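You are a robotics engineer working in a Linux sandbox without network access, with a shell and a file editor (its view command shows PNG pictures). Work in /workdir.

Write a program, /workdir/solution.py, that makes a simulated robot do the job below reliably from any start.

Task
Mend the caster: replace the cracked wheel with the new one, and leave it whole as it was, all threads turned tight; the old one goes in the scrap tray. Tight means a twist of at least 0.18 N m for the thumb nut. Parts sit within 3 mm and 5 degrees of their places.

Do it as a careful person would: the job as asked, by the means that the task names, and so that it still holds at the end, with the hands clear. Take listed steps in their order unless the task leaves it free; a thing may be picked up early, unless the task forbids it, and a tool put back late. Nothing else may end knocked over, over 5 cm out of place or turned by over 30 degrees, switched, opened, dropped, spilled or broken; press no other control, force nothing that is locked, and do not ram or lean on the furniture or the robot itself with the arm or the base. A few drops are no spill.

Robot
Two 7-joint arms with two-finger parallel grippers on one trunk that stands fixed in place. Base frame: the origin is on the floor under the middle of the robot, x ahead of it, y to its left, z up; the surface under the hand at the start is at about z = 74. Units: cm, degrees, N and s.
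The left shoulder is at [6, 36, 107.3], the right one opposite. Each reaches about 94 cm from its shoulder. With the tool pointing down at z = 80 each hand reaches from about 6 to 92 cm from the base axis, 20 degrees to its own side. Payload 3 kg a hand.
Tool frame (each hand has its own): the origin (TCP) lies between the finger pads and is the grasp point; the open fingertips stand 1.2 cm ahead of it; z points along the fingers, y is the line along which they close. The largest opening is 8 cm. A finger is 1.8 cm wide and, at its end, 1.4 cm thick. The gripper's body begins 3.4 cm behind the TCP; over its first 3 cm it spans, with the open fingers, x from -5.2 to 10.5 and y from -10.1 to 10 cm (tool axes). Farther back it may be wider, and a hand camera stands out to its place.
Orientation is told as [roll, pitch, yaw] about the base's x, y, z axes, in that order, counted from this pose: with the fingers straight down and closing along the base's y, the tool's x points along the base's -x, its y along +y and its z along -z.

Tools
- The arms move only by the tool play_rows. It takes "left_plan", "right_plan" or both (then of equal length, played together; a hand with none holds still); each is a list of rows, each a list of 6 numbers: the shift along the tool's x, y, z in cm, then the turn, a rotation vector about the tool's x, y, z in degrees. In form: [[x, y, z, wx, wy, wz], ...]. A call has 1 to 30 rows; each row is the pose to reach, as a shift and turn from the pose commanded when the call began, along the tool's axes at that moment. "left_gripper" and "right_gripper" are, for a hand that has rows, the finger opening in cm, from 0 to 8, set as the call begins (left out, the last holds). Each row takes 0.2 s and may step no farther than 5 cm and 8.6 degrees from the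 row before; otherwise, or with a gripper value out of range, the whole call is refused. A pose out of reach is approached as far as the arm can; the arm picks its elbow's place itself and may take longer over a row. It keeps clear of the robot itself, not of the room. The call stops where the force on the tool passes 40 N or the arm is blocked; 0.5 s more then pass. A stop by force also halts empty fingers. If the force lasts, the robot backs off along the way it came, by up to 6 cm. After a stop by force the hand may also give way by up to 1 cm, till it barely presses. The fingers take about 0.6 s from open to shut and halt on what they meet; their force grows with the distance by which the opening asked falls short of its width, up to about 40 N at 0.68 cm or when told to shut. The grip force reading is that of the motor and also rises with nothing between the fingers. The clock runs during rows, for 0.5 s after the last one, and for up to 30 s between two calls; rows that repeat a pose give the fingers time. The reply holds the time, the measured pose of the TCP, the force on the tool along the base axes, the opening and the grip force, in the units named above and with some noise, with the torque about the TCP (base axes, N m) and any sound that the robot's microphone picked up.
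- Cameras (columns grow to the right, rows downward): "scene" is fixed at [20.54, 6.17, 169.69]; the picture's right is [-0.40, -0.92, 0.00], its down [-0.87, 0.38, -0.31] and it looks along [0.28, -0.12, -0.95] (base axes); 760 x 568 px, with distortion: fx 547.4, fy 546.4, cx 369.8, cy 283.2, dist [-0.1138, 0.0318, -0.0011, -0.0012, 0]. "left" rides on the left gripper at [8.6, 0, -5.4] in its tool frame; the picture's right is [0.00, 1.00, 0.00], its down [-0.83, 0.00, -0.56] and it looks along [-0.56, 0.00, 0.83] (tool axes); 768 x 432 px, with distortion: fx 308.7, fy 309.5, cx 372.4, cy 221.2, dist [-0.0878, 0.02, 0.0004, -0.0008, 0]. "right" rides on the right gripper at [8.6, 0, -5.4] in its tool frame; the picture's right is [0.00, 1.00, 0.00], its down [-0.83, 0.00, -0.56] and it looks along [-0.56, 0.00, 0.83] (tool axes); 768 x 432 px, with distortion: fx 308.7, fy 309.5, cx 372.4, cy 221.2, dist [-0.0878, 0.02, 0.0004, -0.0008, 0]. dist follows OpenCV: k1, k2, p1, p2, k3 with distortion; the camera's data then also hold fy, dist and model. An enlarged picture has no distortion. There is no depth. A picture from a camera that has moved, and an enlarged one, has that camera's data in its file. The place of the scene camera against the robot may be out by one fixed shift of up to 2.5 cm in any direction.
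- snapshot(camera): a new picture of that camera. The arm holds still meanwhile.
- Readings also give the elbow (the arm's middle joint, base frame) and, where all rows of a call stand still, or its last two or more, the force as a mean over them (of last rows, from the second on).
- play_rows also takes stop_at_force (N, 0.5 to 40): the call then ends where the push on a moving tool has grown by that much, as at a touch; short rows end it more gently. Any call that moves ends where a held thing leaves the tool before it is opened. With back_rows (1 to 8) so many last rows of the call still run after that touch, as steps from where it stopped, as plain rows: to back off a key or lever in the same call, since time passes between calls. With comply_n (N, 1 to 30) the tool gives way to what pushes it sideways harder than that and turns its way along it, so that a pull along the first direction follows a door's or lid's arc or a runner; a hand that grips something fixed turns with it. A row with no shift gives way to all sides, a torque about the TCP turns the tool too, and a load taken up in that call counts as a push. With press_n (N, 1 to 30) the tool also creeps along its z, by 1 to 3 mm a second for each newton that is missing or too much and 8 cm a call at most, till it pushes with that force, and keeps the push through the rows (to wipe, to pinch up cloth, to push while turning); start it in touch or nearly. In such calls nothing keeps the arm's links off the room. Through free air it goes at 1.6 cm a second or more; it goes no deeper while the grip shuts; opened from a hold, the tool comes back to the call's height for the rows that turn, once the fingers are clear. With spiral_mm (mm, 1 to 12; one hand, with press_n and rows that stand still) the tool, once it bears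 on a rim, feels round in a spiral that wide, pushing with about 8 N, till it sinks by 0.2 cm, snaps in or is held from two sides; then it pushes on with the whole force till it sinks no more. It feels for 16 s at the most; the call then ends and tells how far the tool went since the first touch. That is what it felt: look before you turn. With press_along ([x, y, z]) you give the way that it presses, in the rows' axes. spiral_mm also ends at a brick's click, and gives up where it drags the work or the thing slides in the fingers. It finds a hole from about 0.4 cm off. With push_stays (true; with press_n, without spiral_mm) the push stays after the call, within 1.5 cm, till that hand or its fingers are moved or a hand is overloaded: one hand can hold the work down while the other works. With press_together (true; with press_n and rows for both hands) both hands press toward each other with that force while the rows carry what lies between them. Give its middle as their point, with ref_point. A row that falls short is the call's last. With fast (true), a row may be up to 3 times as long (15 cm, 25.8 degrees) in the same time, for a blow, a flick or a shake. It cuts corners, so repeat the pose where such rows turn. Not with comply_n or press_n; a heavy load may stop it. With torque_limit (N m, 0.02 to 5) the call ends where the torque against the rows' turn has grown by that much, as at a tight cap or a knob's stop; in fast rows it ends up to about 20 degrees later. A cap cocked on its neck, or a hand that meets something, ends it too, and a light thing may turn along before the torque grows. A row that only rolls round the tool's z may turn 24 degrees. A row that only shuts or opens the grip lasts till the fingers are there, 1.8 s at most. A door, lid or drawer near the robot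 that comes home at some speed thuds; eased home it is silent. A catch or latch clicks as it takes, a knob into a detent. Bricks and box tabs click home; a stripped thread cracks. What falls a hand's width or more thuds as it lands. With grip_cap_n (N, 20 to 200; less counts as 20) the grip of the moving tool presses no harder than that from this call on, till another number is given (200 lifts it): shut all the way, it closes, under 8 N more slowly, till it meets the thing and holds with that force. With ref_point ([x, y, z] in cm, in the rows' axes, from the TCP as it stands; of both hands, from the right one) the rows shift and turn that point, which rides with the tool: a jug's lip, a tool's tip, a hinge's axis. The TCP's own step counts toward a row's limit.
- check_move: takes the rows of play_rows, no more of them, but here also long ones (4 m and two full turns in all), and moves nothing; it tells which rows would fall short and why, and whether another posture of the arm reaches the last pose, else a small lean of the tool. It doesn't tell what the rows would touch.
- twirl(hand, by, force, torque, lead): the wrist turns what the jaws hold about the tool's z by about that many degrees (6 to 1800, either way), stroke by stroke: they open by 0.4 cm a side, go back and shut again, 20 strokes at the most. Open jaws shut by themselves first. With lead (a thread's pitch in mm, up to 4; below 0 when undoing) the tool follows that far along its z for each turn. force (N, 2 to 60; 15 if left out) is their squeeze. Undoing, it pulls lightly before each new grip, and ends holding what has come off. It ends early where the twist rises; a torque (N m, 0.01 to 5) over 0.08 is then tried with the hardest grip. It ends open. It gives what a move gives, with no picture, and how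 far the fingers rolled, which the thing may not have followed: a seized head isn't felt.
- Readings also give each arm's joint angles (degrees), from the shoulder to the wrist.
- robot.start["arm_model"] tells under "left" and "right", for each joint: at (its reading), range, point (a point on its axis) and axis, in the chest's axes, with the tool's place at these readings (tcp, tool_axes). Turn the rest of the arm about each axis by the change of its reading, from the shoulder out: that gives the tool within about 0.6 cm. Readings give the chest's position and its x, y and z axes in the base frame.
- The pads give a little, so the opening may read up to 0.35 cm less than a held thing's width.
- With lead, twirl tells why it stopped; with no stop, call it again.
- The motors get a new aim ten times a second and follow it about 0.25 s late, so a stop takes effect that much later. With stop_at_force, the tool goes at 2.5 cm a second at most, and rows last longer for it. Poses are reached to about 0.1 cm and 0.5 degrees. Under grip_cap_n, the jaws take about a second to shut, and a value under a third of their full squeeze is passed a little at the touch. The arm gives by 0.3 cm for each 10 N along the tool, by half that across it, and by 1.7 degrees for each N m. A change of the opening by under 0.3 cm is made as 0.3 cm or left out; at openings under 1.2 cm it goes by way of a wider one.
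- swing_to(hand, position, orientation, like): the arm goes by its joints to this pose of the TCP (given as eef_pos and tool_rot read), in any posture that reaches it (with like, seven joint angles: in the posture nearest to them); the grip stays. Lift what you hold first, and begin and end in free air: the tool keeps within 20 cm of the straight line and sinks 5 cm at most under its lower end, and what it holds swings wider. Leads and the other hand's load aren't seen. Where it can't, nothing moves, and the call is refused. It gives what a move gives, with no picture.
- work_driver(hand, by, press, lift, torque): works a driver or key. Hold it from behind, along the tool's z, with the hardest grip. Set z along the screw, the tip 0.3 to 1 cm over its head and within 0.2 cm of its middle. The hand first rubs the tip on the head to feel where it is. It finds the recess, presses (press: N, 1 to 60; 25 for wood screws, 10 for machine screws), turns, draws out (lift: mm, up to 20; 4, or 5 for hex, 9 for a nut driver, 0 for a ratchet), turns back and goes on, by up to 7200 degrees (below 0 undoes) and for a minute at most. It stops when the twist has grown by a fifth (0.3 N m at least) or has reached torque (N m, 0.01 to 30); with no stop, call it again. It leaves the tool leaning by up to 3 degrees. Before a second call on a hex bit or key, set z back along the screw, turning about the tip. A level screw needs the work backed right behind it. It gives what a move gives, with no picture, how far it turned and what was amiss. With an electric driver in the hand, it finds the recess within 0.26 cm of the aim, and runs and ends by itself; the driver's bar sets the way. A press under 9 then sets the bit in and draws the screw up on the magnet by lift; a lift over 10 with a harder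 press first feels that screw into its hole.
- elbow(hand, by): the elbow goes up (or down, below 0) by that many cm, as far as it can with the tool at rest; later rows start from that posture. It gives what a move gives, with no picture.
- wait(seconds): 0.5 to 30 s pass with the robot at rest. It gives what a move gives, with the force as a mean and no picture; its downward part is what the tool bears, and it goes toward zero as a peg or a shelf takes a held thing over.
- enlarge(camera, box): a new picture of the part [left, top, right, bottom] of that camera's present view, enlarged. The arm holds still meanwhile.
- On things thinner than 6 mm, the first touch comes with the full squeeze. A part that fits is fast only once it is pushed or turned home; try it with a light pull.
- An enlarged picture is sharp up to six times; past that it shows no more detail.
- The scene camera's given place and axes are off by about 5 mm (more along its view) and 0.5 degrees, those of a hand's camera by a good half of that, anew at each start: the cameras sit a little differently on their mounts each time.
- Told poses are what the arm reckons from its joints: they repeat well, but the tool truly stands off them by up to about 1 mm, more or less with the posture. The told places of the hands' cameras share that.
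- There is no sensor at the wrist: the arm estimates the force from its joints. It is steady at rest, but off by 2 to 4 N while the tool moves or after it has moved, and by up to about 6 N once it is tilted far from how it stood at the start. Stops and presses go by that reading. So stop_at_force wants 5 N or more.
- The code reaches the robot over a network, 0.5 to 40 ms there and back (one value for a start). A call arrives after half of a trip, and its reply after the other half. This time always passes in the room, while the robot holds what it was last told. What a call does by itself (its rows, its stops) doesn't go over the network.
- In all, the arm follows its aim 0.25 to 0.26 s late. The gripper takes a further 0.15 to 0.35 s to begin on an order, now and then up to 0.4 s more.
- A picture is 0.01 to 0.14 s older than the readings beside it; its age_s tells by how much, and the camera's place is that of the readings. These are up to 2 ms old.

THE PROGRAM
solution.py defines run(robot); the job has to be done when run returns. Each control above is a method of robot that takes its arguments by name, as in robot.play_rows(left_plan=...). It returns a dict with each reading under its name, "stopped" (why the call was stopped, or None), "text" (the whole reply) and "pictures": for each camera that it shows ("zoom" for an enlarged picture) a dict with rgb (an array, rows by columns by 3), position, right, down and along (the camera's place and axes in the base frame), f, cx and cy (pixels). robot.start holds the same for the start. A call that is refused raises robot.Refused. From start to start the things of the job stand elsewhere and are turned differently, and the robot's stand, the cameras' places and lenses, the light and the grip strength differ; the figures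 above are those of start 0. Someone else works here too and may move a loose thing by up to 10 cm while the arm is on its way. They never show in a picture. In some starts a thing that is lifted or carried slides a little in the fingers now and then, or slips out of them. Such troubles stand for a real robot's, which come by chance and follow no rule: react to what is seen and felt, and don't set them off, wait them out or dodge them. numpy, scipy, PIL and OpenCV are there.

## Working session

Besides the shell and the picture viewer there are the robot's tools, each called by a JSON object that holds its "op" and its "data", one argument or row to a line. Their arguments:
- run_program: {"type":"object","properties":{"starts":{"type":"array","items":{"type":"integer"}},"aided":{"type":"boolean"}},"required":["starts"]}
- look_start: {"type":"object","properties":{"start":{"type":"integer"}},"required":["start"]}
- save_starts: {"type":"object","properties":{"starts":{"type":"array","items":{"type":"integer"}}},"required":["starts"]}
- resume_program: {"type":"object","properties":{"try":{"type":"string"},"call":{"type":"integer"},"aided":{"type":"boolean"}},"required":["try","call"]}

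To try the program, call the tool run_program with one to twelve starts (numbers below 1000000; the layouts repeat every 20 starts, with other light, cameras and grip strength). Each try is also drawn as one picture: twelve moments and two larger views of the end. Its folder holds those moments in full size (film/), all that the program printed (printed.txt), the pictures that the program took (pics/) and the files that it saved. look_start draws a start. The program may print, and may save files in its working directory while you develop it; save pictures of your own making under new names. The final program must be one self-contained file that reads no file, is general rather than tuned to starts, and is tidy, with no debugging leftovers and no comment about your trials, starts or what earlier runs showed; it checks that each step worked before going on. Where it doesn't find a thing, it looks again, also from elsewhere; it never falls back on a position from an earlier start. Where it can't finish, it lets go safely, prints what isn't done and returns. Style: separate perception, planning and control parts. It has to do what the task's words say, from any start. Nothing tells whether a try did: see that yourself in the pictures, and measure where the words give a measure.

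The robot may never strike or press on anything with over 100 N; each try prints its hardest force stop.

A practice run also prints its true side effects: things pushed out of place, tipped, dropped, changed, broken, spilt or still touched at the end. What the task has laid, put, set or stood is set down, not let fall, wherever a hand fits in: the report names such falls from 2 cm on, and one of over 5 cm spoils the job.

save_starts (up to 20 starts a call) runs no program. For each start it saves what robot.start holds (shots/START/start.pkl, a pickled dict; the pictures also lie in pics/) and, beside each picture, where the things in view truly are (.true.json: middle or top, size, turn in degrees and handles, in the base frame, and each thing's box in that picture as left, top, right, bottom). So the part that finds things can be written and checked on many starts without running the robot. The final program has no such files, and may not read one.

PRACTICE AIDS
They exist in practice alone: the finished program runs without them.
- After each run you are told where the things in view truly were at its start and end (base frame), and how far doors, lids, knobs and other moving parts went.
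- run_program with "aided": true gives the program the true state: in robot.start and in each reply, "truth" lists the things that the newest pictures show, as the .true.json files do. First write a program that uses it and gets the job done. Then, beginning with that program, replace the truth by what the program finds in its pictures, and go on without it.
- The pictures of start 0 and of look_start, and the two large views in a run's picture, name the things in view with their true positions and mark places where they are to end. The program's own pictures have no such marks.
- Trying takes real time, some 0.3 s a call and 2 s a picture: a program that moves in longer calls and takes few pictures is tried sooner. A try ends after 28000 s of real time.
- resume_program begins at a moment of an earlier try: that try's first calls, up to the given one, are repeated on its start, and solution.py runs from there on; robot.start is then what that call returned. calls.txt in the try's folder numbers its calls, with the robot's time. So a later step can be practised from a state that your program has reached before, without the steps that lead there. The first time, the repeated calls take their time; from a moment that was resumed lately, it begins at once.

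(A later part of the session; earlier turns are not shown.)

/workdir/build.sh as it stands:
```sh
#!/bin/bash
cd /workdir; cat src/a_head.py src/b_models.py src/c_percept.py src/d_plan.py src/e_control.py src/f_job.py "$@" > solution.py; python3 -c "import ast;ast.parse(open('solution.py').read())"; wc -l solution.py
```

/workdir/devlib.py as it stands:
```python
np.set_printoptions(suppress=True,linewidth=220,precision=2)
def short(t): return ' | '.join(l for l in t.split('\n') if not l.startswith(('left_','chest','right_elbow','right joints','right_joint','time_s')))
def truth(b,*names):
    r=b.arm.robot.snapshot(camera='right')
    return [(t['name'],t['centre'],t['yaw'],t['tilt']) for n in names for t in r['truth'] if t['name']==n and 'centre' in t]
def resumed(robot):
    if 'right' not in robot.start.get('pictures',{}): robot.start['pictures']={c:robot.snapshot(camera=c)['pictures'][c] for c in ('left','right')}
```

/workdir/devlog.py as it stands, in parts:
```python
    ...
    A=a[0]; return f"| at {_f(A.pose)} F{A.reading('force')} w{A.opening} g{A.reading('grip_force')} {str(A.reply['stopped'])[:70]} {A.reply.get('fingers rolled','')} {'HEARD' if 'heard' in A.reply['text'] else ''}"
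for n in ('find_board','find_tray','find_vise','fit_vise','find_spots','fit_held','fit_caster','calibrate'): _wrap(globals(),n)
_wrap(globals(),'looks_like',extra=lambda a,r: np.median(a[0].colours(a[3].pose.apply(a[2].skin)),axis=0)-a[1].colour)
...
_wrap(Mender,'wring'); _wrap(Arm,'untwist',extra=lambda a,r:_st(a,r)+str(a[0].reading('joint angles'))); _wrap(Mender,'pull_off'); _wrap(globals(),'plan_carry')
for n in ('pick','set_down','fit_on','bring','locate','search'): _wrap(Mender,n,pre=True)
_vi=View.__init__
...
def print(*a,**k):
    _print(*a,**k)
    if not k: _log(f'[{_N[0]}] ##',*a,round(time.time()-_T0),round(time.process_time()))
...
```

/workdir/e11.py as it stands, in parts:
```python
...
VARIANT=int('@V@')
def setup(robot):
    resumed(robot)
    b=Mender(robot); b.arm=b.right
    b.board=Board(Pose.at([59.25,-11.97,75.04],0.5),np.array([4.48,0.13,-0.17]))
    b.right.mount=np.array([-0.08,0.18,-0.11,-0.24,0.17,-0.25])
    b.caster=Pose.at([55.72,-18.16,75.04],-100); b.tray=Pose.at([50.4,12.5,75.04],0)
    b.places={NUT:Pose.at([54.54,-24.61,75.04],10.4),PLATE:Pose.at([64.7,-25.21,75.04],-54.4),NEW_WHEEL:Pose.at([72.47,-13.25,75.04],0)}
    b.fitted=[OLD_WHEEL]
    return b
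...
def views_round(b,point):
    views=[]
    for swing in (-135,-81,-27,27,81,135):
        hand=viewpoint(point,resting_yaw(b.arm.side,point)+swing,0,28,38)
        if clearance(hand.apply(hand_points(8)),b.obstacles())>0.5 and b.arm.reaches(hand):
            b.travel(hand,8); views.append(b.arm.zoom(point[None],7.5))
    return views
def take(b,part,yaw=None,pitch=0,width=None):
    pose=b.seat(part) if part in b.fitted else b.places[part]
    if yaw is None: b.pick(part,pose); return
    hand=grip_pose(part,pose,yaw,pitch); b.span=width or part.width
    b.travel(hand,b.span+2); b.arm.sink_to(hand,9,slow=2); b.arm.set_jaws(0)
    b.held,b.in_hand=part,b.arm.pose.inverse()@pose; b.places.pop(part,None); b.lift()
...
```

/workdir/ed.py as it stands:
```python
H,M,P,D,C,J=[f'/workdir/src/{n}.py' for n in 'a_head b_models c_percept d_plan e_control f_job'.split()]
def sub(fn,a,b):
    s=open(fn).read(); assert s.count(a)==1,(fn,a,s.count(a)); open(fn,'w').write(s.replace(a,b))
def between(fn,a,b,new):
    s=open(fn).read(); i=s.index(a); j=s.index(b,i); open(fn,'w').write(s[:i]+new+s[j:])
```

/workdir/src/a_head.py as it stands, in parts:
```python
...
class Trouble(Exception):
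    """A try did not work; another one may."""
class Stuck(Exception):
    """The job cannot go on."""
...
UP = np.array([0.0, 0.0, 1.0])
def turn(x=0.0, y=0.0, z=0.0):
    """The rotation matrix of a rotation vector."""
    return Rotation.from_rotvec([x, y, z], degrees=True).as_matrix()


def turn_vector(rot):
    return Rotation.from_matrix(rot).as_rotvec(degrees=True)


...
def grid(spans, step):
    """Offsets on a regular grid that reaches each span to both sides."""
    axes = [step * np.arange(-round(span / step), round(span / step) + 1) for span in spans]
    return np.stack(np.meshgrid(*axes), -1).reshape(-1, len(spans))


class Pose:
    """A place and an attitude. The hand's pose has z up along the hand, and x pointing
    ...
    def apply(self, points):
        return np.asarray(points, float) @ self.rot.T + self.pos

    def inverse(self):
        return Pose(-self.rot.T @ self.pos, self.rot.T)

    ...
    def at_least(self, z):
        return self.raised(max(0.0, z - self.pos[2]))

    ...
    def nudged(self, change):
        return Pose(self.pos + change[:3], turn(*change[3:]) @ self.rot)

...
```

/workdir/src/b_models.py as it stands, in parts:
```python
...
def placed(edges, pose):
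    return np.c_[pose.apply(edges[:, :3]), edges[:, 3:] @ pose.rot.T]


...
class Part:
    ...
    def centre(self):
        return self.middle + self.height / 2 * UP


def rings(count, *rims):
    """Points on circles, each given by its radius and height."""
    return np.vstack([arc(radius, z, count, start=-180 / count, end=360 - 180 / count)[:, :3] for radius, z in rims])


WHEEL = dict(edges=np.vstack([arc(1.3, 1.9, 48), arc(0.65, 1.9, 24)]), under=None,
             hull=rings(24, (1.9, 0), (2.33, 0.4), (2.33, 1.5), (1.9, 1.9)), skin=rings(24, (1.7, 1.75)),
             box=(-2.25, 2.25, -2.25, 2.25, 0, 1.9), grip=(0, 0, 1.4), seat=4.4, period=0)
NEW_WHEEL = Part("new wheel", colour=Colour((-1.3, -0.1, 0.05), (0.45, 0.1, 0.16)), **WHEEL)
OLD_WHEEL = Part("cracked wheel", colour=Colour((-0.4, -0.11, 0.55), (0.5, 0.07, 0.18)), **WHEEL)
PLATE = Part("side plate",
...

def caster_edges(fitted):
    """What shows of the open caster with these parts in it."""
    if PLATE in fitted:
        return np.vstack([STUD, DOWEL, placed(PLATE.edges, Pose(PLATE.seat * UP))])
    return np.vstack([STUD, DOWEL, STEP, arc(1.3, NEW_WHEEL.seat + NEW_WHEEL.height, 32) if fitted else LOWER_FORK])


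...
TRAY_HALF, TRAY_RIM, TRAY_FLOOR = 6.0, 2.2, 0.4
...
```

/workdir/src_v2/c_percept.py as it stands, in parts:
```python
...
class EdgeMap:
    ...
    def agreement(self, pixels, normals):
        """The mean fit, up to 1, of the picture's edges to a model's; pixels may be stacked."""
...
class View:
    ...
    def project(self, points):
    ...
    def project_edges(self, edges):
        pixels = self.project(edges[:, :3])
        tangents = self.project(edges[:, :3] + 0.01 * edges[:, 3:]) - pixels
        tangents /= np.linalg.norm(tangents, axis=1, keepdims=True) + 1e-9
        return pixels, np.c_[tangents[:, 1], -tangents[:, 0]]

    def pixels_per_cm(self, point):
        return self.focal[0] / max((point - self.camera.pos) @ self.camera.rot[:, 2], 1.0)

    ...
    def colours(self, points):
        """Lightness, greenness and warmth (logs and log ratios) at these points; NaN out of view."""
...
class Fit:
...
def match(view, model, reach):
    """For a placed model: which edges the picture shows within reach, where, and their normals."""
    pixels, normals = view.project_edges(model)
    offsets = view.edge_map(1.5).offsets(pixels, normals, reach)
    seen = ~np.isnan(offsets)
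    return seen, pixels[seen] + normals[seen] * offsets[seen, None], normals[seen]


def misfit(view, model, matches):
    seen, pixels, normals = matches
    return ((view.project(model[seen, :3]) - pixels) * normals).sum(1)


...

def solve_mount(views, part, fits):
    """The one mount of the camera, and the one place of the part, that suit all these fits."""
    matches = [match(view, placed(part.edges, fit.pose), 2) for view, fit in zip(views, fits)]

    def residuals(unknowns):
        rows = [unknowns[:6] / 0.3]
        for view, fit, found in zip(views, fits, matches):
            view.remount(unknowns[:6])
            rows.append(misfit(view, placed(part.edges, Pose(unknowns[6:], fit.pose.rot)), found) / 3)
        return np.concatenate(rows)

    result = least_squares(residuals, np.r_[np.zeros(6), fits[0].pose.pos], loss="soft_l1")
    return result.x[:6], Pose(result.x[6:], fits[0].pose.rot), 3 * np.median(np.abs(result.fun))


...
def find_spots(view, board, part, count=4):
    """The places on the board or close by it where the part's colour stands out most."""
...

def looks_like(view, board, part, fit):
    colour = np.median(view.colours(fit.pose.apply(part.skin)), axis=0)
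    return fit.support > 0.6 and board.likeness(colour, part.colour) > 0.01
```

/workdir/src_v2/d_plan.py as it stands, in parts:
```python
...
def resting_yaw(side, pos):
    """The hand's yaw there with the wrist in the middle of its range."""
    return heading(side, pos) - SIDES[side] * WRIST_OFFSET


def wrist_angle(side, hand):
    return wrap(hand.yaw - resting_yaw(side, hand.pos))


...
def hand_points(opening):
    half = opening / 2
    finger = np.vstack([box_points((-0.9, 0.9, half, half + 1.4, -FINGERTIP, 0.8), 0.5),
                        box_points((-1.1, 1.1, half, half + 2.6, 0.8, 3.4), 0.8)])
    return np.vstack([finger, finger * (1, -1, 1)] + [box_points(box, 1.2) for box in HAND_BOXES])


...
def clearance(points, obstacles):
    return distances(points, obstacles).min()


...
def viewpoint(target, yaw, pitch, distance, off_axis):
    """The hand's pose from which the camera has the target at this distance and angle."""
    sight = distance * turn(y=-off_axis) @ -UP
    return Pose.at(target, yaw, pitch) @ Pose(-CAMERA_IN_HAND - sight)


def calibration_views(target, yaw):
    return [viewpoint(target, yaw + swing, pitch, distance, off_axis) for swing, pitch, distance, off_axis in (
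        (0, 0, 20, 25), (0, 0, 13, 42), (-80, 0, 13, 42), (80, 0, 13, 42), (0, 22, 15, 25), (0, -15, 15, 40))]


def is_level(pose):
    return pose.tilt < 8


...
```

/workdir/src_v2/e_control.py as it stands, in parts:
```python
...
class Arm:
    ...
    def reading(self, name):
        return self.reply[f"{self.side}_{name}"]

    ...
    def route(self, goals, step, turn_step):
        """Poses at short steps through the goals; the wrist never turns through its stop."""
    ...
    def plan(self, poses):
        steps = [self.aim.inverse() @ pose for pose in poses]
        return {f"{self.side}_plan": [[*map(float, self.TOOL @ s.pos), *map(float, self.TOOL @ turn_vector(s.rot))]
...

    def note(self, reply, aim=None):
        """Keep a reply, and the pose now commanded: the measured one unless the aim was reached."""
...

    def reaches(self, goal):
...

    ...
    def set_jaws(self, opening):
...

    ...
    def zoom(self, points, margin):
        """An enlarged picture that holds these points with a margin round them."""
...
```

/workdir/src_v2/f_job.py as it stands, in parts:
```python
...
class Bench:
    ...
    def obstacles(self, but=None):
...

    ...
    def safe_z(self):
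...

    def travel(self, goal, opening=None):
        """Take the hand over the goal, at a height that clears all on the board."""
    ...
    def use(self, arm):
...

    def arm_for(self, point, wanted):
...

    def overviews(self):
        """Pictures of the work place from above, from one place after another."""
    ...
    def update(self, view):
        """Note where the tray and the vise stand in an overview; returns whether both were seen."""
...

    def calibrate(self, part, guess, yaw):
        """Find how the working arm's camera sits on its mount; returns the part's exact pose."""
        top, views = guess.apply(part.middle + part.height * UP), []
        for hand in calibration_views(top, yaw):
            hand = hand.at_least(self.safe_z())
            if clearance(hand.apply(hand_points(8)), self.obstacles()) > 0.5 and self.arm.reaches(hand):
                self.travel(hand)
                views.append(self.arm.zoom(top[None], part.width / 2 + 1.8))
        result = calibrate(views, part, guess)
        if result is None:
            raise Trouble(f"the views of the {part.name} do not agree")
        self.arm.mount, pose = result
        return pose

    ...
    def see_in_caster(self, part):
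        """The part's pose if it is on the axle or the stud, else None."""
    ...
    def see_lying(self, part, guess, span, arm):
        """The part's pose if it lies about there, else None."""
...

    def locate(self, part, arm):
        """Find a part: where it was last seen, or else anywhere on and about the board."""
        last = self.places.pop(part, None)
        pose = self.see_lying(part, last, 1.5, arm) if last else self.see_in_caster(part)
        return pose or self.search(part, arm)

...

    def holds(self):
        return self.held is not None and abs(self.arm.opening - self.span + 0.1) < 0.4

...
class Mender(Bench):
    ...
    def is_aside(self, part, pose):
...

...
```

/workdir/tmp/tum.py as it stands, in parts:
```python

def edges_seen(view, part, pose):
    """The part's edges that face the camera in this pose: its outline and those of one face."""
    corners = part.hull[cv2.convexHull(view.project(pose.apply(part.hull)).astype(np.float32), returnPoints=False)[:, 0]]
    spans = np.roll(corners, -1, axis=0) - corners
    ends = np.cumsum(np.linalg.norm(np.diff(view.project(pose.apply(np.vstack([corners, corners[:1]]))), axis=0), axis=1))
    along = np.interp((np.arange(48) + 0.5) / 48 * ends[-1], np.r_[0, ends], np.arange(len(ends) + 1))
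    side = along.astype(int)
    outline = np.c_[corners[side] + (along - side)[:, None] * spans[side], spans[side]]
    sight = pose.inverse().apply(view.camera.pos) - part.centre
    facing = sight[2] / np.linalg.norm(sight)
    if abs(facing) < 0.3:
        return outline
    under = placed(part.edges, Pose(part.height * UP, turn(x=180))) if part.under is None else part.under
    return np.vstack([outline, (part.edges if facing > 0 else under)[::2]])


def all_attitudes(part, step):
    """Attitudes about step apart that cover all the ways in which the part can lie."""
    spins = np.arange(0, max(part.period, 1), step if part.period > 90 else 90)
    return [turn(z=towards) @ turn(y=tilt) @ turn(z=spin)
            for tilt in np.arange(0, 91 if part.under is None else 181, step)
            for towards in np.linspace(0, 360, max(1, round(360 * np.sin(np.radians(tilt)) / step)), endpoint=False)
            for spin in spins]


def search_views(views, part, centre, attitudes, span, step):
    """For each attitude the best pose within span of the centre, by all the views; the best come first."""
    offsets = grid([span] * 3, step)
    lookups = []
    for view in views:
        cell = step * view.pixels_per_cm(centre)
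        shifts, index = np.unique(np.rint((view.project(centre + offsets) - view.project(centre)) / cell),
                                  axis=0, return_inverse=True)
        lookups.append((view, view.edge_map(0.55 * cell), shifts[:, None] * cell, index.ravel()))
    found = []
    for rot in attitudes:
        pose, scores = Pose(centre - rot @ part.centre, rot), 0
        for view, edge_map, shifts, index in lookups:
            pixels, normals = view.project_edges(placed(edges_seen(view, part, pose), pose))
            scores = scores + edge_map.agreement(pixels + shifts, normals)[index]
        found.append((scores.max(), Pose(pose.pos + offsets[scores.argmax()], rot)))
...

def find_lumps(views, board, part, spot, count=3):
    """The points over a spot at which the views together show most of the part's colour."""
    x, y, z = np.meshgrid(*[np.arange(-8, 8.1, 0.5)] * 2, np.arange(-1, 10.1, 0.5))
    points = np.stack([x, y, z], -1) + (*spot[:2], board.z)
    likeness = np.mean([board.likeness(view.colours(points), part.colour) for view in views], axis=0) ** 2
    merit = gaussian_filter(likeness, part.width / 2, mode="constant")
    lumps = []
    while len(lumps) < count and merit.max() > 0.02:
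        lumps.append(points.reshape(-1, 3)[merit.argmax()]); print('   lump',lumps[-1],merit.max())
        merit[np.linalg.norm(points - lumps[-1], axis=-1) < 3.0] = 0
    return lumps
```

```bash
cd /workdir && cat > tmp/edit.py <<'EOF'
import sys; sys.path.insert(0,'/workdir')
from ed import *
sub(M,'''def caster_edges(fitted):''','''def caster_edges(fitted):''')
sub(P,'''def solve_mount(views, part, fits):''','''def edges_seen(view, part, pose):
    """The part's edges that face the camera in this pose: its outline and those of one face."""
    hull = pose.apply(part.hull)
    pixels = view.project(hull).astype(np.float32)
    order = cv2.convexHull(pixels, returnPoints=False)[:, 0]
    order = np.r_[order, order[0]]
    lengths = np.r_[0, np.cumsum(np.linalg.norm(np.diff(pixels[order], axis=0), axis=1))]
    share, side = np.modf(np.interp((np.arange(48) + 0.5) / 48 * lengths[-1], lengths, np.arange(len(order))))
    starts, spans = hull[order][side.astype(int)], np.diff(hull[order], axis=0)[side.astype(int)]
    outline = np.c_[starts + share[:, None] * spans, spans]
    sight = pose.inverse().apply(view.camera.pos) - part.centre
    if abs(sight[2]) < 0.3 * np.linalg.norm(sight):
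        return outline
    return np.vstack([outline, placed((part.edges if sight[2] > 0 else part.under_edges)[::2], pose)])


def search_views(views, part, centre, span=1.6, step=0.2):
    """For each way in which the part can lie, the best pose near the centre; the best come first."""
    offsets, lookups, found = grid([span] * 3, step), [], []
    for view in views:
        cell = step * view.pixels_per_cm(centre)
        shifts = np.rint((view.project(centre + offsets) - view.project(centre)) / cell)
        shifts, index = np.unique(shifts, axis=0, return_inverse=True)
        lookups.append((view, view.edge_map(0.55 * cell), shifts[:, None] * cell, index.ravel()))
    for rot in part.attitudes(12):
        pose, scores = Pose(centre - rot @ part.centre, rot), 0
        for view, edge_map, shifts, index in lookups:
            pixels, normals = view.project_edges(edges_seen(view, part, pose))
            scores = scores + edge_map.agreement(pixels + shifts, normals)[index]
        found.append((scores.max(), Pose(pose.pos + offsets[scores.argmax()], rot)))
    return [pose for _, pose in sorted(found, key=lambda item: -item[0])]


def refine_views(views, part, pose):
    """Pull a part, free in all ways, onto the edges of several views; the best three give its support."""
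    middle = Pose(pose.apply(part.centre))

    def motion(change):
        return middle.nudged(change * (1, 1, 1, 20, 20, 20)) @ middle.inverse()

    def residuals(change, sights):
        return np.concatenate([change] + [misfit(view, placed(model, motion(change)), matches)
                                          for view, model, matches in sights])

    for reach in (10, 7, 4, 3):
        models = [edges_seen(view, part, pose) for view in views]
        sights = [(view, model, match(view, model, reach)) for view, model in zip(views, models)]
        pose = motion(least_squares(residuals, np.zeros(6), args=(sights,), loss="soft_l1", f_scale=reach / 3,
                                    max_nfev=12).x) @ pose
    return Fit(pose, np.mean(sorted(match(view, edges_seen(view, part, pose), 2)[0].mean() for view in views)[-3:]))


def solve_mount(views, part, fits):''')
between(P,'def looks_like','    return fit.support > 0.6','''def find_lumps(views, board, part, spot, count=3):
    """The points over a spot at which the views together show most of the part's colour."""
    points = np.stack(np.meshgrid(*[np.arange(-8, 8.1, 0.5)] * 2, np.arange(-1, 10.1, 0.5)), -1) + (*spot[:2], board.z)
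    likeness = np.mean([board.likeness(view.colours(points), part.colour) for view in views], axis=0)
    merit = gaussian_filter(likeness ** 2, part.width / 2, mode="constant")
    lumps = []
    while len(lumps) < count and merit.max() > 0.04:
        lumps.append(points.reshape(-1, 3)[merit.argmax()])
        merit[np.linalg.norm(points - lumps[-1], axis=-1) < 3.0] = 0
    return lumps


def find_tumbled(views, board, part, spot):
    """The pose of a part that lies about there in any attitude, from views all round; or None."""
    for lump in find_lumps(views, board, part, spot):
        fit = max((refine_views(views, part, pose) for pose in search_views(views, part, lump)[:8]),
                  key=lambda fit: fit.support)
        if fit.support > 0.72 and any(looks_like(view, board, part, fit) for view in views):
            return fit.pose
    return None


def looks_like(view, board, part, fit):
    colour = np.median(view.colours(fit.pose.apply(part.skin)), axis=0)
''')
sub(M,'''        return self.middle + self.height / 2 * UP
''','''        return self.middle + self.height / 2 * UP

    @property
    def under_edges(self):
        return placed(self.edges, Pose(self.height * UP, turn(x=180))) if self.under is None else self.under

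    def attitudes(self, step):
        """Attitudes about step apart that cover all the ways in which it can lie."""
        return [turn(z=towards) @ turn(y=tilt) @ turn(z=spin)
                for tilt in np.arange(0, 96 if self.under is None else 181, step)
                for towards in np.arange(0, 360, step / max(np.sin(np.radians(tilt)), 0.01))
                for spin in np.arange(0, max(self.period, 1), step)]
''')
sub(D,'''def is_level(pose):''','''def views_round(side, target):
    return [viewpoint(target, resting_yaw(side, target) + swing, 0, 28, 38) for swing in range(-130, 131, 52)]


def is_level(pose):''')
between(J,'    def locate(self, part, arm):','    def holds(self):','''    def see_tumbled(self, part, spot, arm):
        """The part's pose if it lies about there, in whatever attitude, else None."""
        self.use(self.arm_for(spot, arm))
        point = spot + 3 * UP
        views = self.zooms(views_round(self.arm.side, point), point, 7.5)
        pose = find_tumbled(views, self.board, part, spot) if len(views) >= 3 else None
        if pose:
            self.places[part] = pose
        return pose

    def sightings(self, part, arm):
        """One look for a part after another, the simplest first; each gives its pose or None."""
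        for view in self.overviews():
            self.update(view)
            spots = find_spots(view, self.board, part)
            yield from (self.see_lying(part, Pose(spot - part.middle), 2.0, arm) for spot in spots)
            yield self.see_in_caster(part)
            yield from (self.see_tumbled(part, spot, arm) for spot in [*spots, self.caster.pos])

    def search(self, part, arm):
        pose = next(filter(None, self.sightings(part, arm)), None)
        if pose is None:
            raise Stuck(f"the {part.name} is not to be found")
        return pose

    def locate(self, part, arm):
        """Find a part: where it was last seen, or else anywhere on and about the board."""
        last = self.places.pop(part, None)
        pose = self.see_lying(part, last, 1.5, arm) if last else self.see_in_caster(part)
        return pose or self.search(part, arm)

''')
between(J,'    def calibrate(self, part, guess, yaw):','        result = calibrate(','''    def zooms(self, hands, point, margin):
        """Enlarged pictures of a point from those of these poses that the hand gets to."""
        views = []
        for hand in hands:
            hand = hand.at_least(self.safe_z())
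            if clearance(hand.apply(hand_points(8)), self.obstacles()) > 0.5 and self.arm.reaches(hand):
                self.travel(hand)
                views.append(self.arm.zoom(point[None], margin))
        return views

    def calibrate(self, part, guess, yaw):
        """Find how the working arm's camera sits on its mount; returns the part's exact pose."""
        top = guess.apply(part.middle + part.height * UP)
        views = self.zooms(calibration_views(top, yaw), top, part.width / 2 + 1.8)
''')
EOF
python3 tmp/edit.py
python3 - <<'EOF'
s=open('/workdir/e11.py').read()
open('/workdir/setup64.py','w').write(s[s.index('def setup'):s.index('PICS=[]')]+s[s.index('def take'):s.index('def run')])
EOF
cat > e12.py <<'EOF'
def run(robot):
    b=setup(robot); A=b.right
    for point in ([51,-28,78],[60,-20,78],[70,0,78]):
      point=np.array(point,float)
      for hand in views_round('right',point):
        rows=A.plan(A.route([hand],40,60)); t=robot.check_move(**rows)['text']
        ok='fall short' not in t
        print(hand.pos,round(wrist_angle('right',hand)),len(rows['right_plan']),A.reading('joint angles'),ok or t[:400], clearance(hand.apply(hand_points(8)), b.obstacles()))
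        if ok: b.travel(hand)
EOF
./build.sh devlib.py setup64.py e12.py
```

```text
1494 solution.py
```

{"op": "resume_program", "data": {
  "try": "025_start64",
  "call": 107,
  "aided": true
}}

```text
start 64: the program ran to its end; ended at 439 s after 38 calls; force stops 0; side effects: none; picture: runs/032_start64/film.png
truly, at the start (base frame, cm): caster vise middle [58.7, -12.5, 79.0], turned -100.0 degrees; new wheel middle [72.5, -13.3, 75.8], turned -9.0 degrees; side plate middle [56.0, -16.7, 81.8], turned -100.0 degrees; thumb nut middle [55.8, -18.1, 83.0], turned -100.0 degrees; cracked wheel middle [55.8, -18.1, 80.2], turned -100.0 degrees; scrap tray top [50.6, 12.8, 75.3], turned -90.0 degrees; scrap tray middle [50.6, 12.8, 76.0], turned -90.0 degrees; caster work board middle [59.8, -12.1, 74.4], turned -90.0 degrees
truly, at the end (base frame, cm): caster vise middle [58.6, -12.5, 79.0], turned -101.0 degrees; new wheel middle [72.5, -13.3, 75.8], turned -9.0 degrees; side plate middle [63.9, -24.0, 75.3], turned -55.0 degrees; thumb nut middle [54.6, -24.6, 75.7], turned -170.0 degrees; cracked wheel middle [55.7, -18.1, 80.2], turned -101.0 degrees; scrap tray top [50.6, 12.8, 75.3], turned -90.0 degrees; caster leaflet middle [90.3, -10.4, 87.3], turned -93.0 degrees; caster work board middle [59.8, -12.1, 74.4], turned -90.0 degrees; scrap tray middle [50.6, 12.8, 76.0], turned -90.0 degrees
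.8, -4.6, -23.1, 144.0, -2.4, 40.3, 97.3] True 13.792900313448516
[ 43.45 -32.2   94.66] -22 1 [45.6, -18.0, -30.3, 156.3, -14.1, 40.3, 50.5] True 18.140354399962238
[ 49.66 -36.53  94.66] 37 1 [48.1, -24.1, -45.6, 157.4, -25.1, 43.0, -5.2] True 19.646341383823245
[ 56.9  -34.31  94.66] 86 1 [9.5, -7.6, -10.3, 148.0, -2.5, 39.5, -80.0] True 15.453032317418307
[ 59.6  -27.23  94.66] 131 1 [11.7, 3.9, -9.9, 134.1, 0.4, 42.4, -131.4] True 10.967469351855536
[ 56.83 -11.96  94.66] -139 5 [12.1, 8.8, -2.9, 127.3, 0.5, 44.1, -176.2] right hand would fall short: row 4, 5 (row 4: joint 2, 7 at its end (1 is at the shoulder); short by 0.6 cm and 65.0 degrees; another posture of the arm reaches the last pose) 10.630412421972311
[ 51.72 -17.55  94.66] -83 4 [12.1, 8.8, -2.9, 127.3, 0.5, 44.1, -176.2] right hand would fall short: row 4 (row 4: joint 2, 7 at its end (1 is at the shoulder); short by 0.5 cm and 63.0 degrees; another posture of the arm reaches the last pose) 10.624301100988202
[ 52.97 -25.02  94.66] -23 3 [12.1, 8.8, -2.9, 127.3, 0.5, 44.1, -176.2] True 11.276870003437942
[ 59.62 -28.63  94.66] 35 1 [18.6, -0.1, -5.5, 139.2, -0.4, 41.0, -22.1] True 13.582658422832152
[ 66.57 -25.61  94.66] 85 1 [13.3, 8.6, -5.5, 127.7, 0.5, 43.8, -79.8] True 9.478558678780317
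[ 68.46 -18.28  94.66] 131 1 [11.0, 19.5, -1.4, 111.6, 0.3, 48.8, -129.9] True 6.257872100731113
[65.12  7.13 94.66] -137 5 [8.1, 25.4, 8.6, 102.7, -5.0, 52.4, -172.3] right hand would fall short: row 4, 5 (row 4: joint 7 at its end (1 is at the shoulder); short by 1.3 cm and 81.0 degrees; another posture of the arm reaches the last pose) 10.130424163077485
[61.38  0.55 94.66] -82 4 [8.1, 25.4, 8.6, 102.7, -5.0, 52.4, -172.3] right hand would fall short: row 4 (row 4: joint 7 at its end (1 is at the shoulder); short by 1.2 cm and 77.0 degrees; another posture of the arm reaches the last pose) 11.078814237624863
[64.26 -6.46 94.66] -24 3 [8.1, 25.4, 8.6, 102.7, -5.0, 52.4, -172.3] True 11.199090956955411
[71.55 -8.5  94.66] 33 1 [37.4, 26.2, -11.8, 101.9, 6.3, 52.5, -25.4] True 3.4670341180827293
[77.65 -4.01 94.66] 83 1 [24.9, 35.8, -2.8, 85.6, 1.8, 58.7, -78.5] True -2.1601672049747123
[77.87  3.56 94.66] 131 1 [21.3, 54.9, 5.2, 52.4, -4.7, 72.8, -126.7] right hand would fall short: row 1 (row 1: the arm is stretched; short by 3.4 cm and 22.0 degrees; no clear posture reaches the last pose from here; it does with the tool turned by [28.0, -11.0, 0.0] degrees about the base axes) -2.4142459210468274
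```

```bash
cd /workdir && cat > tmp/edit.py <<'EOF'
import sys; sys.path.insert(0,'/workdir')
from ed import *
between(C,'    def plan(self, poses):','    def note(','''    def plan(self, poses):
        rows, previous = [], np.zeros(3)
        for pose in poses:
            step = self.aim.inverse() @ pose
            vector = turn_vector(step.rot)
            if np.linalg.norm(vector - previous) > 180:  # past a half turn, go on the same way round
                vector *= 1 - 360 / np.linalg.norm(vector)
            rows.append([*map(float, self.TOOL @ step.pos), *map(float, self.TOOL @ vector)])
            previous = vector
        return {f"{self.side}_plan": rows}

''')
between(J,'    def is_aside(self','    def is_on_stud','''    def is_aside(self, part, pose):
        return is_level(pose) and pose.pos[2] < self.board.z + 1.0

    def is_in_tray(self, part, pose):
        return self.is_aside(part, pose) and np.abs(self.tray.inverse().apply(pose.pos)[:2]).max() < TRAY_HALF - 1.5

''')
EOF
python3 tmp/edit.py; ./build.sh devlib.py setup64.py e12.py
```

```text
1500 solution.py
```

{"op": "resume_program", "data": {
  "try": "025_start64",
  "call": 107,
  "aided": true
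}}

```text
start 64: the program ran to its end; ended at 456 s after 42 calls; force stops 0; side effects: none; picture: runs/033_start64/film.png
truly, at the start (base frame, cm): caster vise middle [58.7, -12.5, 79.0], turned -100.0 degrees; new wheel middle [72.5, -13.3, 75.8], turned -9.0 degrees; side plate middle [56.0, -16.7, 81.8], turned -100.0 degrees; thumb nut middle [55.8, -18.1, 83.0], turned -100.0 degrees; cracked wheel middle [55.8, -18.1, 80.2], turned -100.0 degrees; scrap tray top [50.6, 12.8, 75.3], turned -90.0 degrees; scrap tray middle [50.6, 12.8, 76.0], turned -90.0 degrees; caster work board middle [59.8, -12.1, 74.4], turned -90.0 degrees
truly, at the end (base frame, cm): caster vise middle [58.6, -12.5, 79.0], turned -101.0 degrees; new wheel middle [72.5, -13.3, 75.8], turned -9.0 degrees; side plate middle [63.9, -24.0, 75.3], turned -55.0 degrees; thumb nut middle [54.6, -24.6, 75.7], turned -170.0 degrees; cracked wheel middle [55.7, -18.1, 80.2], turned -101.0 degrees; scrap tray top [50.6, 12.8, 75.3], turned -90.0 degrees; caster leaflet middle [90.3, -10.4, 87.3], turned -93.0 degrees; caster work board middle [59.8, -12.1, 74.4], turned -90.0 degrees; scrap tray middle [50.6, 12.8, 76.0], turned -90.0 degrees
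[ 48.75 -19.66  94.66] -141 2 [27.8, 24.8, -16.0, 118.7, 10.6, 37.5, 4.6] True 10.293397953386739
[ 43.04 -24.64  94.66] -85 1 [43.8, -4.6, -23.1, 144.0, -2.4, 40.3, 97.2] True 13.792900313448516
[ 43.45 -32.2   94.66] -22 1 [45.3, -18.0, -30.1, 156.4, -13.9, 40.1, 49.9] True 18.140354399962238
[ 49.66 -36.53  94.66] 37 1 [47.6, -23.9, -45.1, 157.5, -24.7, 42.8, -5.3] True 19.646341383823245
[ 56.9  -34.31  94.66] 86 1 [9.3, -7.5, -10.1, 147.8, -2.4, 39.8, -80.0] True 15.453032317418307
[ 59.6  -27.23  94.66] 131 1 [11.5, 3.8, -9.6, 134.1, 1.1, 42.4, -132.1] True 10.967469351855536
[ 56.83 -11.96  94.66] -139 5 [12.0, 8.7, -2.7, 127.3, 0.6, 44.1, -176.2] True 10.630412421972311
[ 51.72 -17.55  94.66] -83 1 [42.5, 12.2, -17.6, 123.2, 5.6, 45.4, 89.7] True 10.624301100988202
[ 52.97 -25.02  94.66] -23 1 [37.4, 1.3, -15.4, 137.4, 0.6, 41.4, 38.0] True 11.276870003437942
[ 59.62 -28.63  94.66] 35 1 [31.7, -0.3, -18.5, 139.2, -0.2, 41.5, -22.2] True 13.582658422832152
[ 66.57 -25.61  94.66] 85 1 [25.1, 8.9, -17.5, 127.6, 4.0, 44.1, -82.7] True 9.478558678780317
[ 68.46 -18.28  94.66] 131 1 [21.9, 20.1, -12.9, 111.2, 5.8, 49.8, -133.8] True 6.257872100731113
[65.12  7.13 94.66] -137 5 [19.8, 25.2, -4.4, 102.8, 2.4, 52.4, -177.3] True 10.130424163077485
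[61.38  0.55 94.66] -82 1 [62.2, 46.6, -37.4, 76.6, 29.0, 66.6, 77.3] True 11.078814237624863
[64.26 -6.46 94.66] -24 1 [61.4, 31.5, -32.4, 98.6, 20.0, 55.9, 24.7] True 11.199090956955411
[71.55 -8.5  94.66] 33 1 [50.0, 28.2, -26.2, 101.5, 15.2, 53.8, -31.0] True 3.4670341180827293
[77.65 -4.01 94.66] 83 1 [34.9, 36.9, -15.5, 85.0, 10.6, 59.8, -83.5] True -2.1601672049747123
[77.87  3.56 94.66] 131 1 [27.8, 55.2, -7.2, 52.0, 6.2, 73.3, -130.4] right hand would fall short: row 1 (row 1: the arm is stretched; short by 3.4 cm and 22.0 degrees; no clear posture reaches the last pose from here; it does with the tool turned by [28.0, -11.0, 0.0] degrees about the base axes) -2.4142459210468274
```

```bash
cd /workdir && python3 - <<'EOF'
s=open('devlog.py').read()
s=s.replace("'fit_caster','calibrate')","'fit_caster','calibrate','find_lumps','find_tumbled')")
s=s.replace("for n in ('pick','set_down'","for n in ('see_tumbled','pick','set_down'")
open('devlog.py','w').write(s)
EOF
cat > stress.py <<'EOF'

# ---- development: deliberate drops beside the stud ----
_DROPPED=set()
def _dropper(name):
    fn=getattr(Mender,name)
    def w(self,*a):
        part=self.held
        if part in _DROPPED or self.arm is not self.right: return fn(self,*a)
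        _DROPPED.add(part)
        rng=np.random.default_rng([int(self.arm.robot.start['pictures']['right']['rgb'].sum()),len(_DROPPED)])
        a_=np.radians(rng.uniform(-150,150)); r=rng.uniform(0.6,2.8)
        at=self.caster.apply([r*np.cos(a_),r*np.sin(a_),0])
        hand=Pose.at([*at[:2],self.safe_z()],self.caster.yaw+180)
        self.travel(hand); self.arm.set_jaws(7); self.arm.robot.wait(seconds=1.5)
        t=[(t['name'],self.caster.inverse().apply(t['centre']),t['tilt']) for t in self.arm.robot.snapshot(camera='scene')['truth'] if t['name']==part.name and 'centre' in t]
        print('DROPPED',t)
        raise Trouble('dropped on purpose')
    setattr(Mender,name,w)
_dropper('fit_on'); _dropper('lay_in_tray')
EOF
./build.sh devlog.py stress.py
```

```text
1546 solution.py
```

{"op": "run_program", "data": {
  "starts": [100,101,104,107],
  "aided": true
}}

```text
start 100: the program ran to its end; ended at 707 s after 279 calls; force stops 1, the hardest at 40 N; side effects: none; picture: runs/034_start100/film.png
truly, at the start (base frame, cm): caster vise middle [55.2, -2.9, 79.0], turned -95.0 degrees; new wheel middle [58.5, -32.6, 75.8], turned 32.0 degrees; side plate middle [52.9, -7.3, 81.8], turned -95.0 degrees; thumb nut middle [52.8, -8.8, 83.0], turned -95.0 degrees; cracked wheel middle [52.8, -8.8, 80.2], turned -95.0 degrees; scrap tray top [46.6, 17.8, 75.3], turned -89.0 degrees; scrap tray middle [46.6, 17.8, 76.0], turned -89.0 degrees; caster work board middle [55.9, -7.1, 74.4], turned -89.0 degrees; caster leaflet middle [88.5, -0.2, 87.3], turned -96.0 degrees
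truly, at the end (base frame, cm): caster vise middle [55.1, -2.9, 79.0], turned -95.0 degrees; new wheel middle [52.7, -8.8, 80.2], turned 46.0 degrees; side plate middle [63.9, -12.5, 75.3], turned -104.0 degrees; thumb nut middle [49.8, -17.6, 75.7], turned -153.0 degrees; cracked wheel middle [46.7, 17.7, 76.2], turned 60.0 degrees; scrap tray top [46.6, 17.8, 75.3], turned -89.0 degrees; caster work board middle [55.9, -7.1, 74.4], turned -89.0 degrees
Done: find the caster, the tray and the new wheel.
Done: take off the thumb nut.
Done: take off the side plate.
DROPPED [('cracked wheel', array([6.95, 1.74, 0.77]), 180)]
Trouble: dropped on purpose.
Done: put the cracked wheel in the tray.
DROPPED [('new wheel', array([2.65, 5.16, 1.37]), 162)]
Trouble: dropped on purpose.
Done: fit the new wheel.
Trouble: the jaws missed the side plate.
Trouble: the hand does not get at the side plate.
Trouble: the hand does not get at the side plate.
Trouble: the hand does not get at the side plate.
Trouble: the hand does not get at the side plate.
Trouble: the hand does not get at the side plate.
Trouble: the hand does not get at the side plate.
Trouble: the hand does not get at the side plate.
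Trouble: the hand does not get at the side plate.
Trouble: the hand does not get at the side plate.
Trouble: the hand does not get at the side plate.
Trouble: the hand does not get at the side plate.
Stopped: the side plate did not get to its place. Not done: fit the side plate; fit and tighten the thumb nut.

start 101: the program ran to its end; ended at 1240 s after 639 calls; force stops 0; side effects: caster wheel on the floor; picture: runs/034_start101/film.png
truly, at the start (base frame, cm): caster vise middle [50.4, -1.6, 79.0], turned -123.0 degrees; new wheel middle [63.2, -21.0, 75.8], turned 139.0 degrees; side plate middle [46.3, -4.3, 81.8], turned -123.0 degrees; thumb nut middle [45.5, -5.6, 83.0], turned -123.0 degrees; cracked wheel middle [45.5, -5.6, 80.2], turned -123.0 degrees; scrap tray top [40.5, 16.3, 75.3], turned -89.0 degrees; caster work board middle [50.0, -8.5, 74.4], turned -89.0 degrees; caster leaflet middle [83.6, 3.6, 87.3], turned -95.0 degrees; scrap tray middle [40.5, 16.3, 76.0], turned -89.0 degrees
truly, at the end (base frame, cm): caster vise middle [50.2, -1.7, 79.0], turned -124.0 degrees; new wheel middle [54.4, 38.8, 0.9], turned 108.0 degrees; side plate middle [47.2, -16.0, 75.3], turned -78.0 degrees; thumb nut middle [39.6, -13.0, 75.7], turned 94.0 degrees; cracked wheel middle [40.4, 16.1, 76.2], turned 126.0 degrees; scrap tray top [40.4, 16.3, 75.3], turned -89.0 degrees; caster work board middle [50.0, -8.5, 74.4], turned -89.0 degrees
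Done: find the caster, the tray and the new wheel.
Done: take off the thumb nut.
Done: take off the side plate.
DROPPED [('cracked wheel', array([5.  , 0.87, 0.73]), 180)]
Trouble: dropped on purpose.
Done: put the cracked wheel in the tray.
DROPPED [('new wheel', array([  4.09, -13.38,   0.73]), 29)]
Trouble: dropped on purpose.
Trouble: the new wheel did not come up with the hand.
Trouble: the new wheel did not come up with the hand.
Trouble: the right arm stopped: stopped in row 3 (right hand): the arm was blocked (forearm on something outside); the commanded pose is now the measured one.
Trouble: the right arm stopped: stopped in row 4 (right hand): the arm was blocked; the commanded pose is now the measured one.
Trouble: the right arm stopped: stopped in row 2 (right hand): the arm was blocked; the commanded pose is now the measured one.
Trouble: the right arm stopped: stopped in row 3 (right hand): the arm was blocked (forearm on something outside); the commanded pose is now the measured one.
Trouble: the right arm stopped: stopped in row 3 (right hand): the arm was blocked (forearm on something outside); the commanded pose is now the measured one.
Trouble: the right arm stopped: stopped in row 3 (right hand): the arm was blocked (forearm on something outside); the commanded pose is now the measured one.
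Trouble: the right arm stopped: stopped in row 4 (right hand): the arm was blocked (forearm on something outside); the commanded pose is now the measured one.
Trouble: the right arm stopped: stopped in row 4 (right hand): the arm was blocked; the commanded pose is now the measured one.
Trouble: the right arm stopped: out of reach.
Stopped: the new wheel did not get to its place. Not done: fit the new wheel; fit the side plate; fit and tighten the thumb nut.
The hand could not be drawn back: the right arm stopped: stopped in row 4 (right hand): the arm was blocked (forearm on something outside); the commanded pose is now the measured one.

start 104: the program ran to its end; ended at 507 s after 207 calls; force stops 0; side effects: none; picture: runs/034_start104/film.png
truly, at the start (base frame, cm): caster vise middle [58.7, -12.5, 79.0], turned -100.0 degrees; new wheel middle [72.5, -13.2, 75.8], turned -9.0 degrees; side plate middle [56.1, -16.6, 81.8], turned -100.0 degrees; thumb nut middle [55.8, -18.1, 83.0], turned -100.0 degrees; cracked wheel middle [55.8, -18.1, 80.2], turned -100.0 degrees; scrap tray top [50.6, 12.8, 75.3], turned -90.0 degrees; caster work board middle [59.8, -12.1, 74.4], turned -90.0 degrees; scrap tray middle [50.6, 12.8, 76.0], turned -90.0 degrees; caster leaflet middle [90.3, -10.4, 87.3], turned -93.0 degrees
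truly, at the end (base frame, cm): caster vise middle [58.6, -12.6, 79.0], turned -101.0 degrees; new wheel middle [60.4, -19.6, 75.8], turned 74.0 degrees; side plate middle [62.8, -25.6, 75.3], turned -55.0 degrees; thumb nut middle [53.6, -27.1, 75.7], turned -26.0 degrees; cracked wheel middle [50.6, 12.5, 76.2], turned -57.0 degrees; scrap tray top [50.6, 12.8, 75.3], turned -90.0 degrees; caster work board middle [59.8, -12.1, 74.4], turned -90.0 degrees
Done: find the caster, the tray and the new wheel.
Done: take off the thumb nut.
Done: take off the side plate.
DROPPED [('cracked wheel', array([  4.34, -11.19,   0.76]), 0)]
Trouble: dropped on purpose.
Done: put the cracked wheel in the tray.
DROPPED [('new wheel', array([0.32, 5.24, 0.76]), 180)]
Trouble: dropped on purpose.
Trouble: the hand does not get at the new wheel.
Trouble: the hand does not get at the new wheel.
Trouble: the hand does not get at the new wheel.
Trouble: the hand does not get at the new wheel.
Trouble: the hand does not get at the new wheel.
Trouble: the hand does not get at the new wheel.
Trouble: the hand does not get at the new wheel.
Trouble: the hand does not get at the new wheel.
Trouble: the hand does not get at the new wheel.
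Trouble: the hand does not get at the new wheel.
Trouble: the hand does not get at the new wheel.
Stopped: the new wheel did not get to its place. Not done: fit the new wheel; fit the side plate; fit and tighten the thumb nut.

start 107: the program ran to its end; ended at 458 s after 164 calls; force stops 0; side effects: none; picture: runs/034_start107/film.png
truly, at the start (base frame, cm): caster vise middle [41.0, -4.2, 79.0], turned -146.0 degrees; new wheel middle [57.1, -16.5, 75.8], turned 64.0 degrees; side plate middle [36.2, -5.2, 81.8], turned -146.0 degrees; thumb nut middle [34.9, -6.0, 83.0], turned -146.0 degrees; cracked wheel middle [35.0, -6.0, 80.2], turned -146.0 degrees; scrap tray top [35.6, 19.8, 75.3], turned -90.0 degrees; scrap tray middle [35.6, 19.8, 76.0], turned -90.0 degrees; caster work board middle [44.5, -5.2, 74.4], turned -90.0 degrees; caster leaflet middle [80.3, 4.7, 87.3], turned -94.0 degrees
truly, at the end (base frame, cm): caster vise middle [40.9, -4.3, 79.0], turned -146.0 degrees; new wheel middle [57.1, -16.5, 75.8], turned 64.0 degrees; side plate middle [41.3, -18.7, 75.3], turned -101.0 degrees; thumb nut middle [32.3, -15.6, 75.7], turned -11.0 degrees; cracked wheel middle [32.1, -24.4, 75.8], turned 70.0 degrees; scrap tray top [35.6, 19.8, 75.3], turned -90.0 degrees; caster work board middle [44.5, -5.2, 74.4], turned -90.0 degrees; scrap tray middle [35.6, 19.8, 76.0], turned -90.0 degrees
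Done: find the caster, the tray and the new wheel.
Done: take off the thumb nut.
Done: take off the side plate.
DROPPED [('cracked wheel', array([4.91, 0.88, 0.74]), 180)]
Trouble: dropped on purpose.
Trouble: the right arm stopped: out of reach.
Trouble: the right arm stopped: out of reach.
Trouble: the right arm stopped: out of reach.
Trouble: the right arm stopped: out of reach.
Trouble: the right arm stopped: out of reach.
Trouble: the right arm stopped: out of reach.
Trouble: the right arm stopped: out of reach.
Trouble: the right arm stopped: out of reach.
Trouble: the right arm stopped: out of reach.
Trouble: the right arm stopped: out of reach.
Stopped: the cracked wheel did not get to its place. Not done: put the cracked wheel in the tray; fit the new wheel; fit the side plate; fit and tighten the thumb nut.
The hand could not be drawn back: the right arm stopped: out of reach.
```

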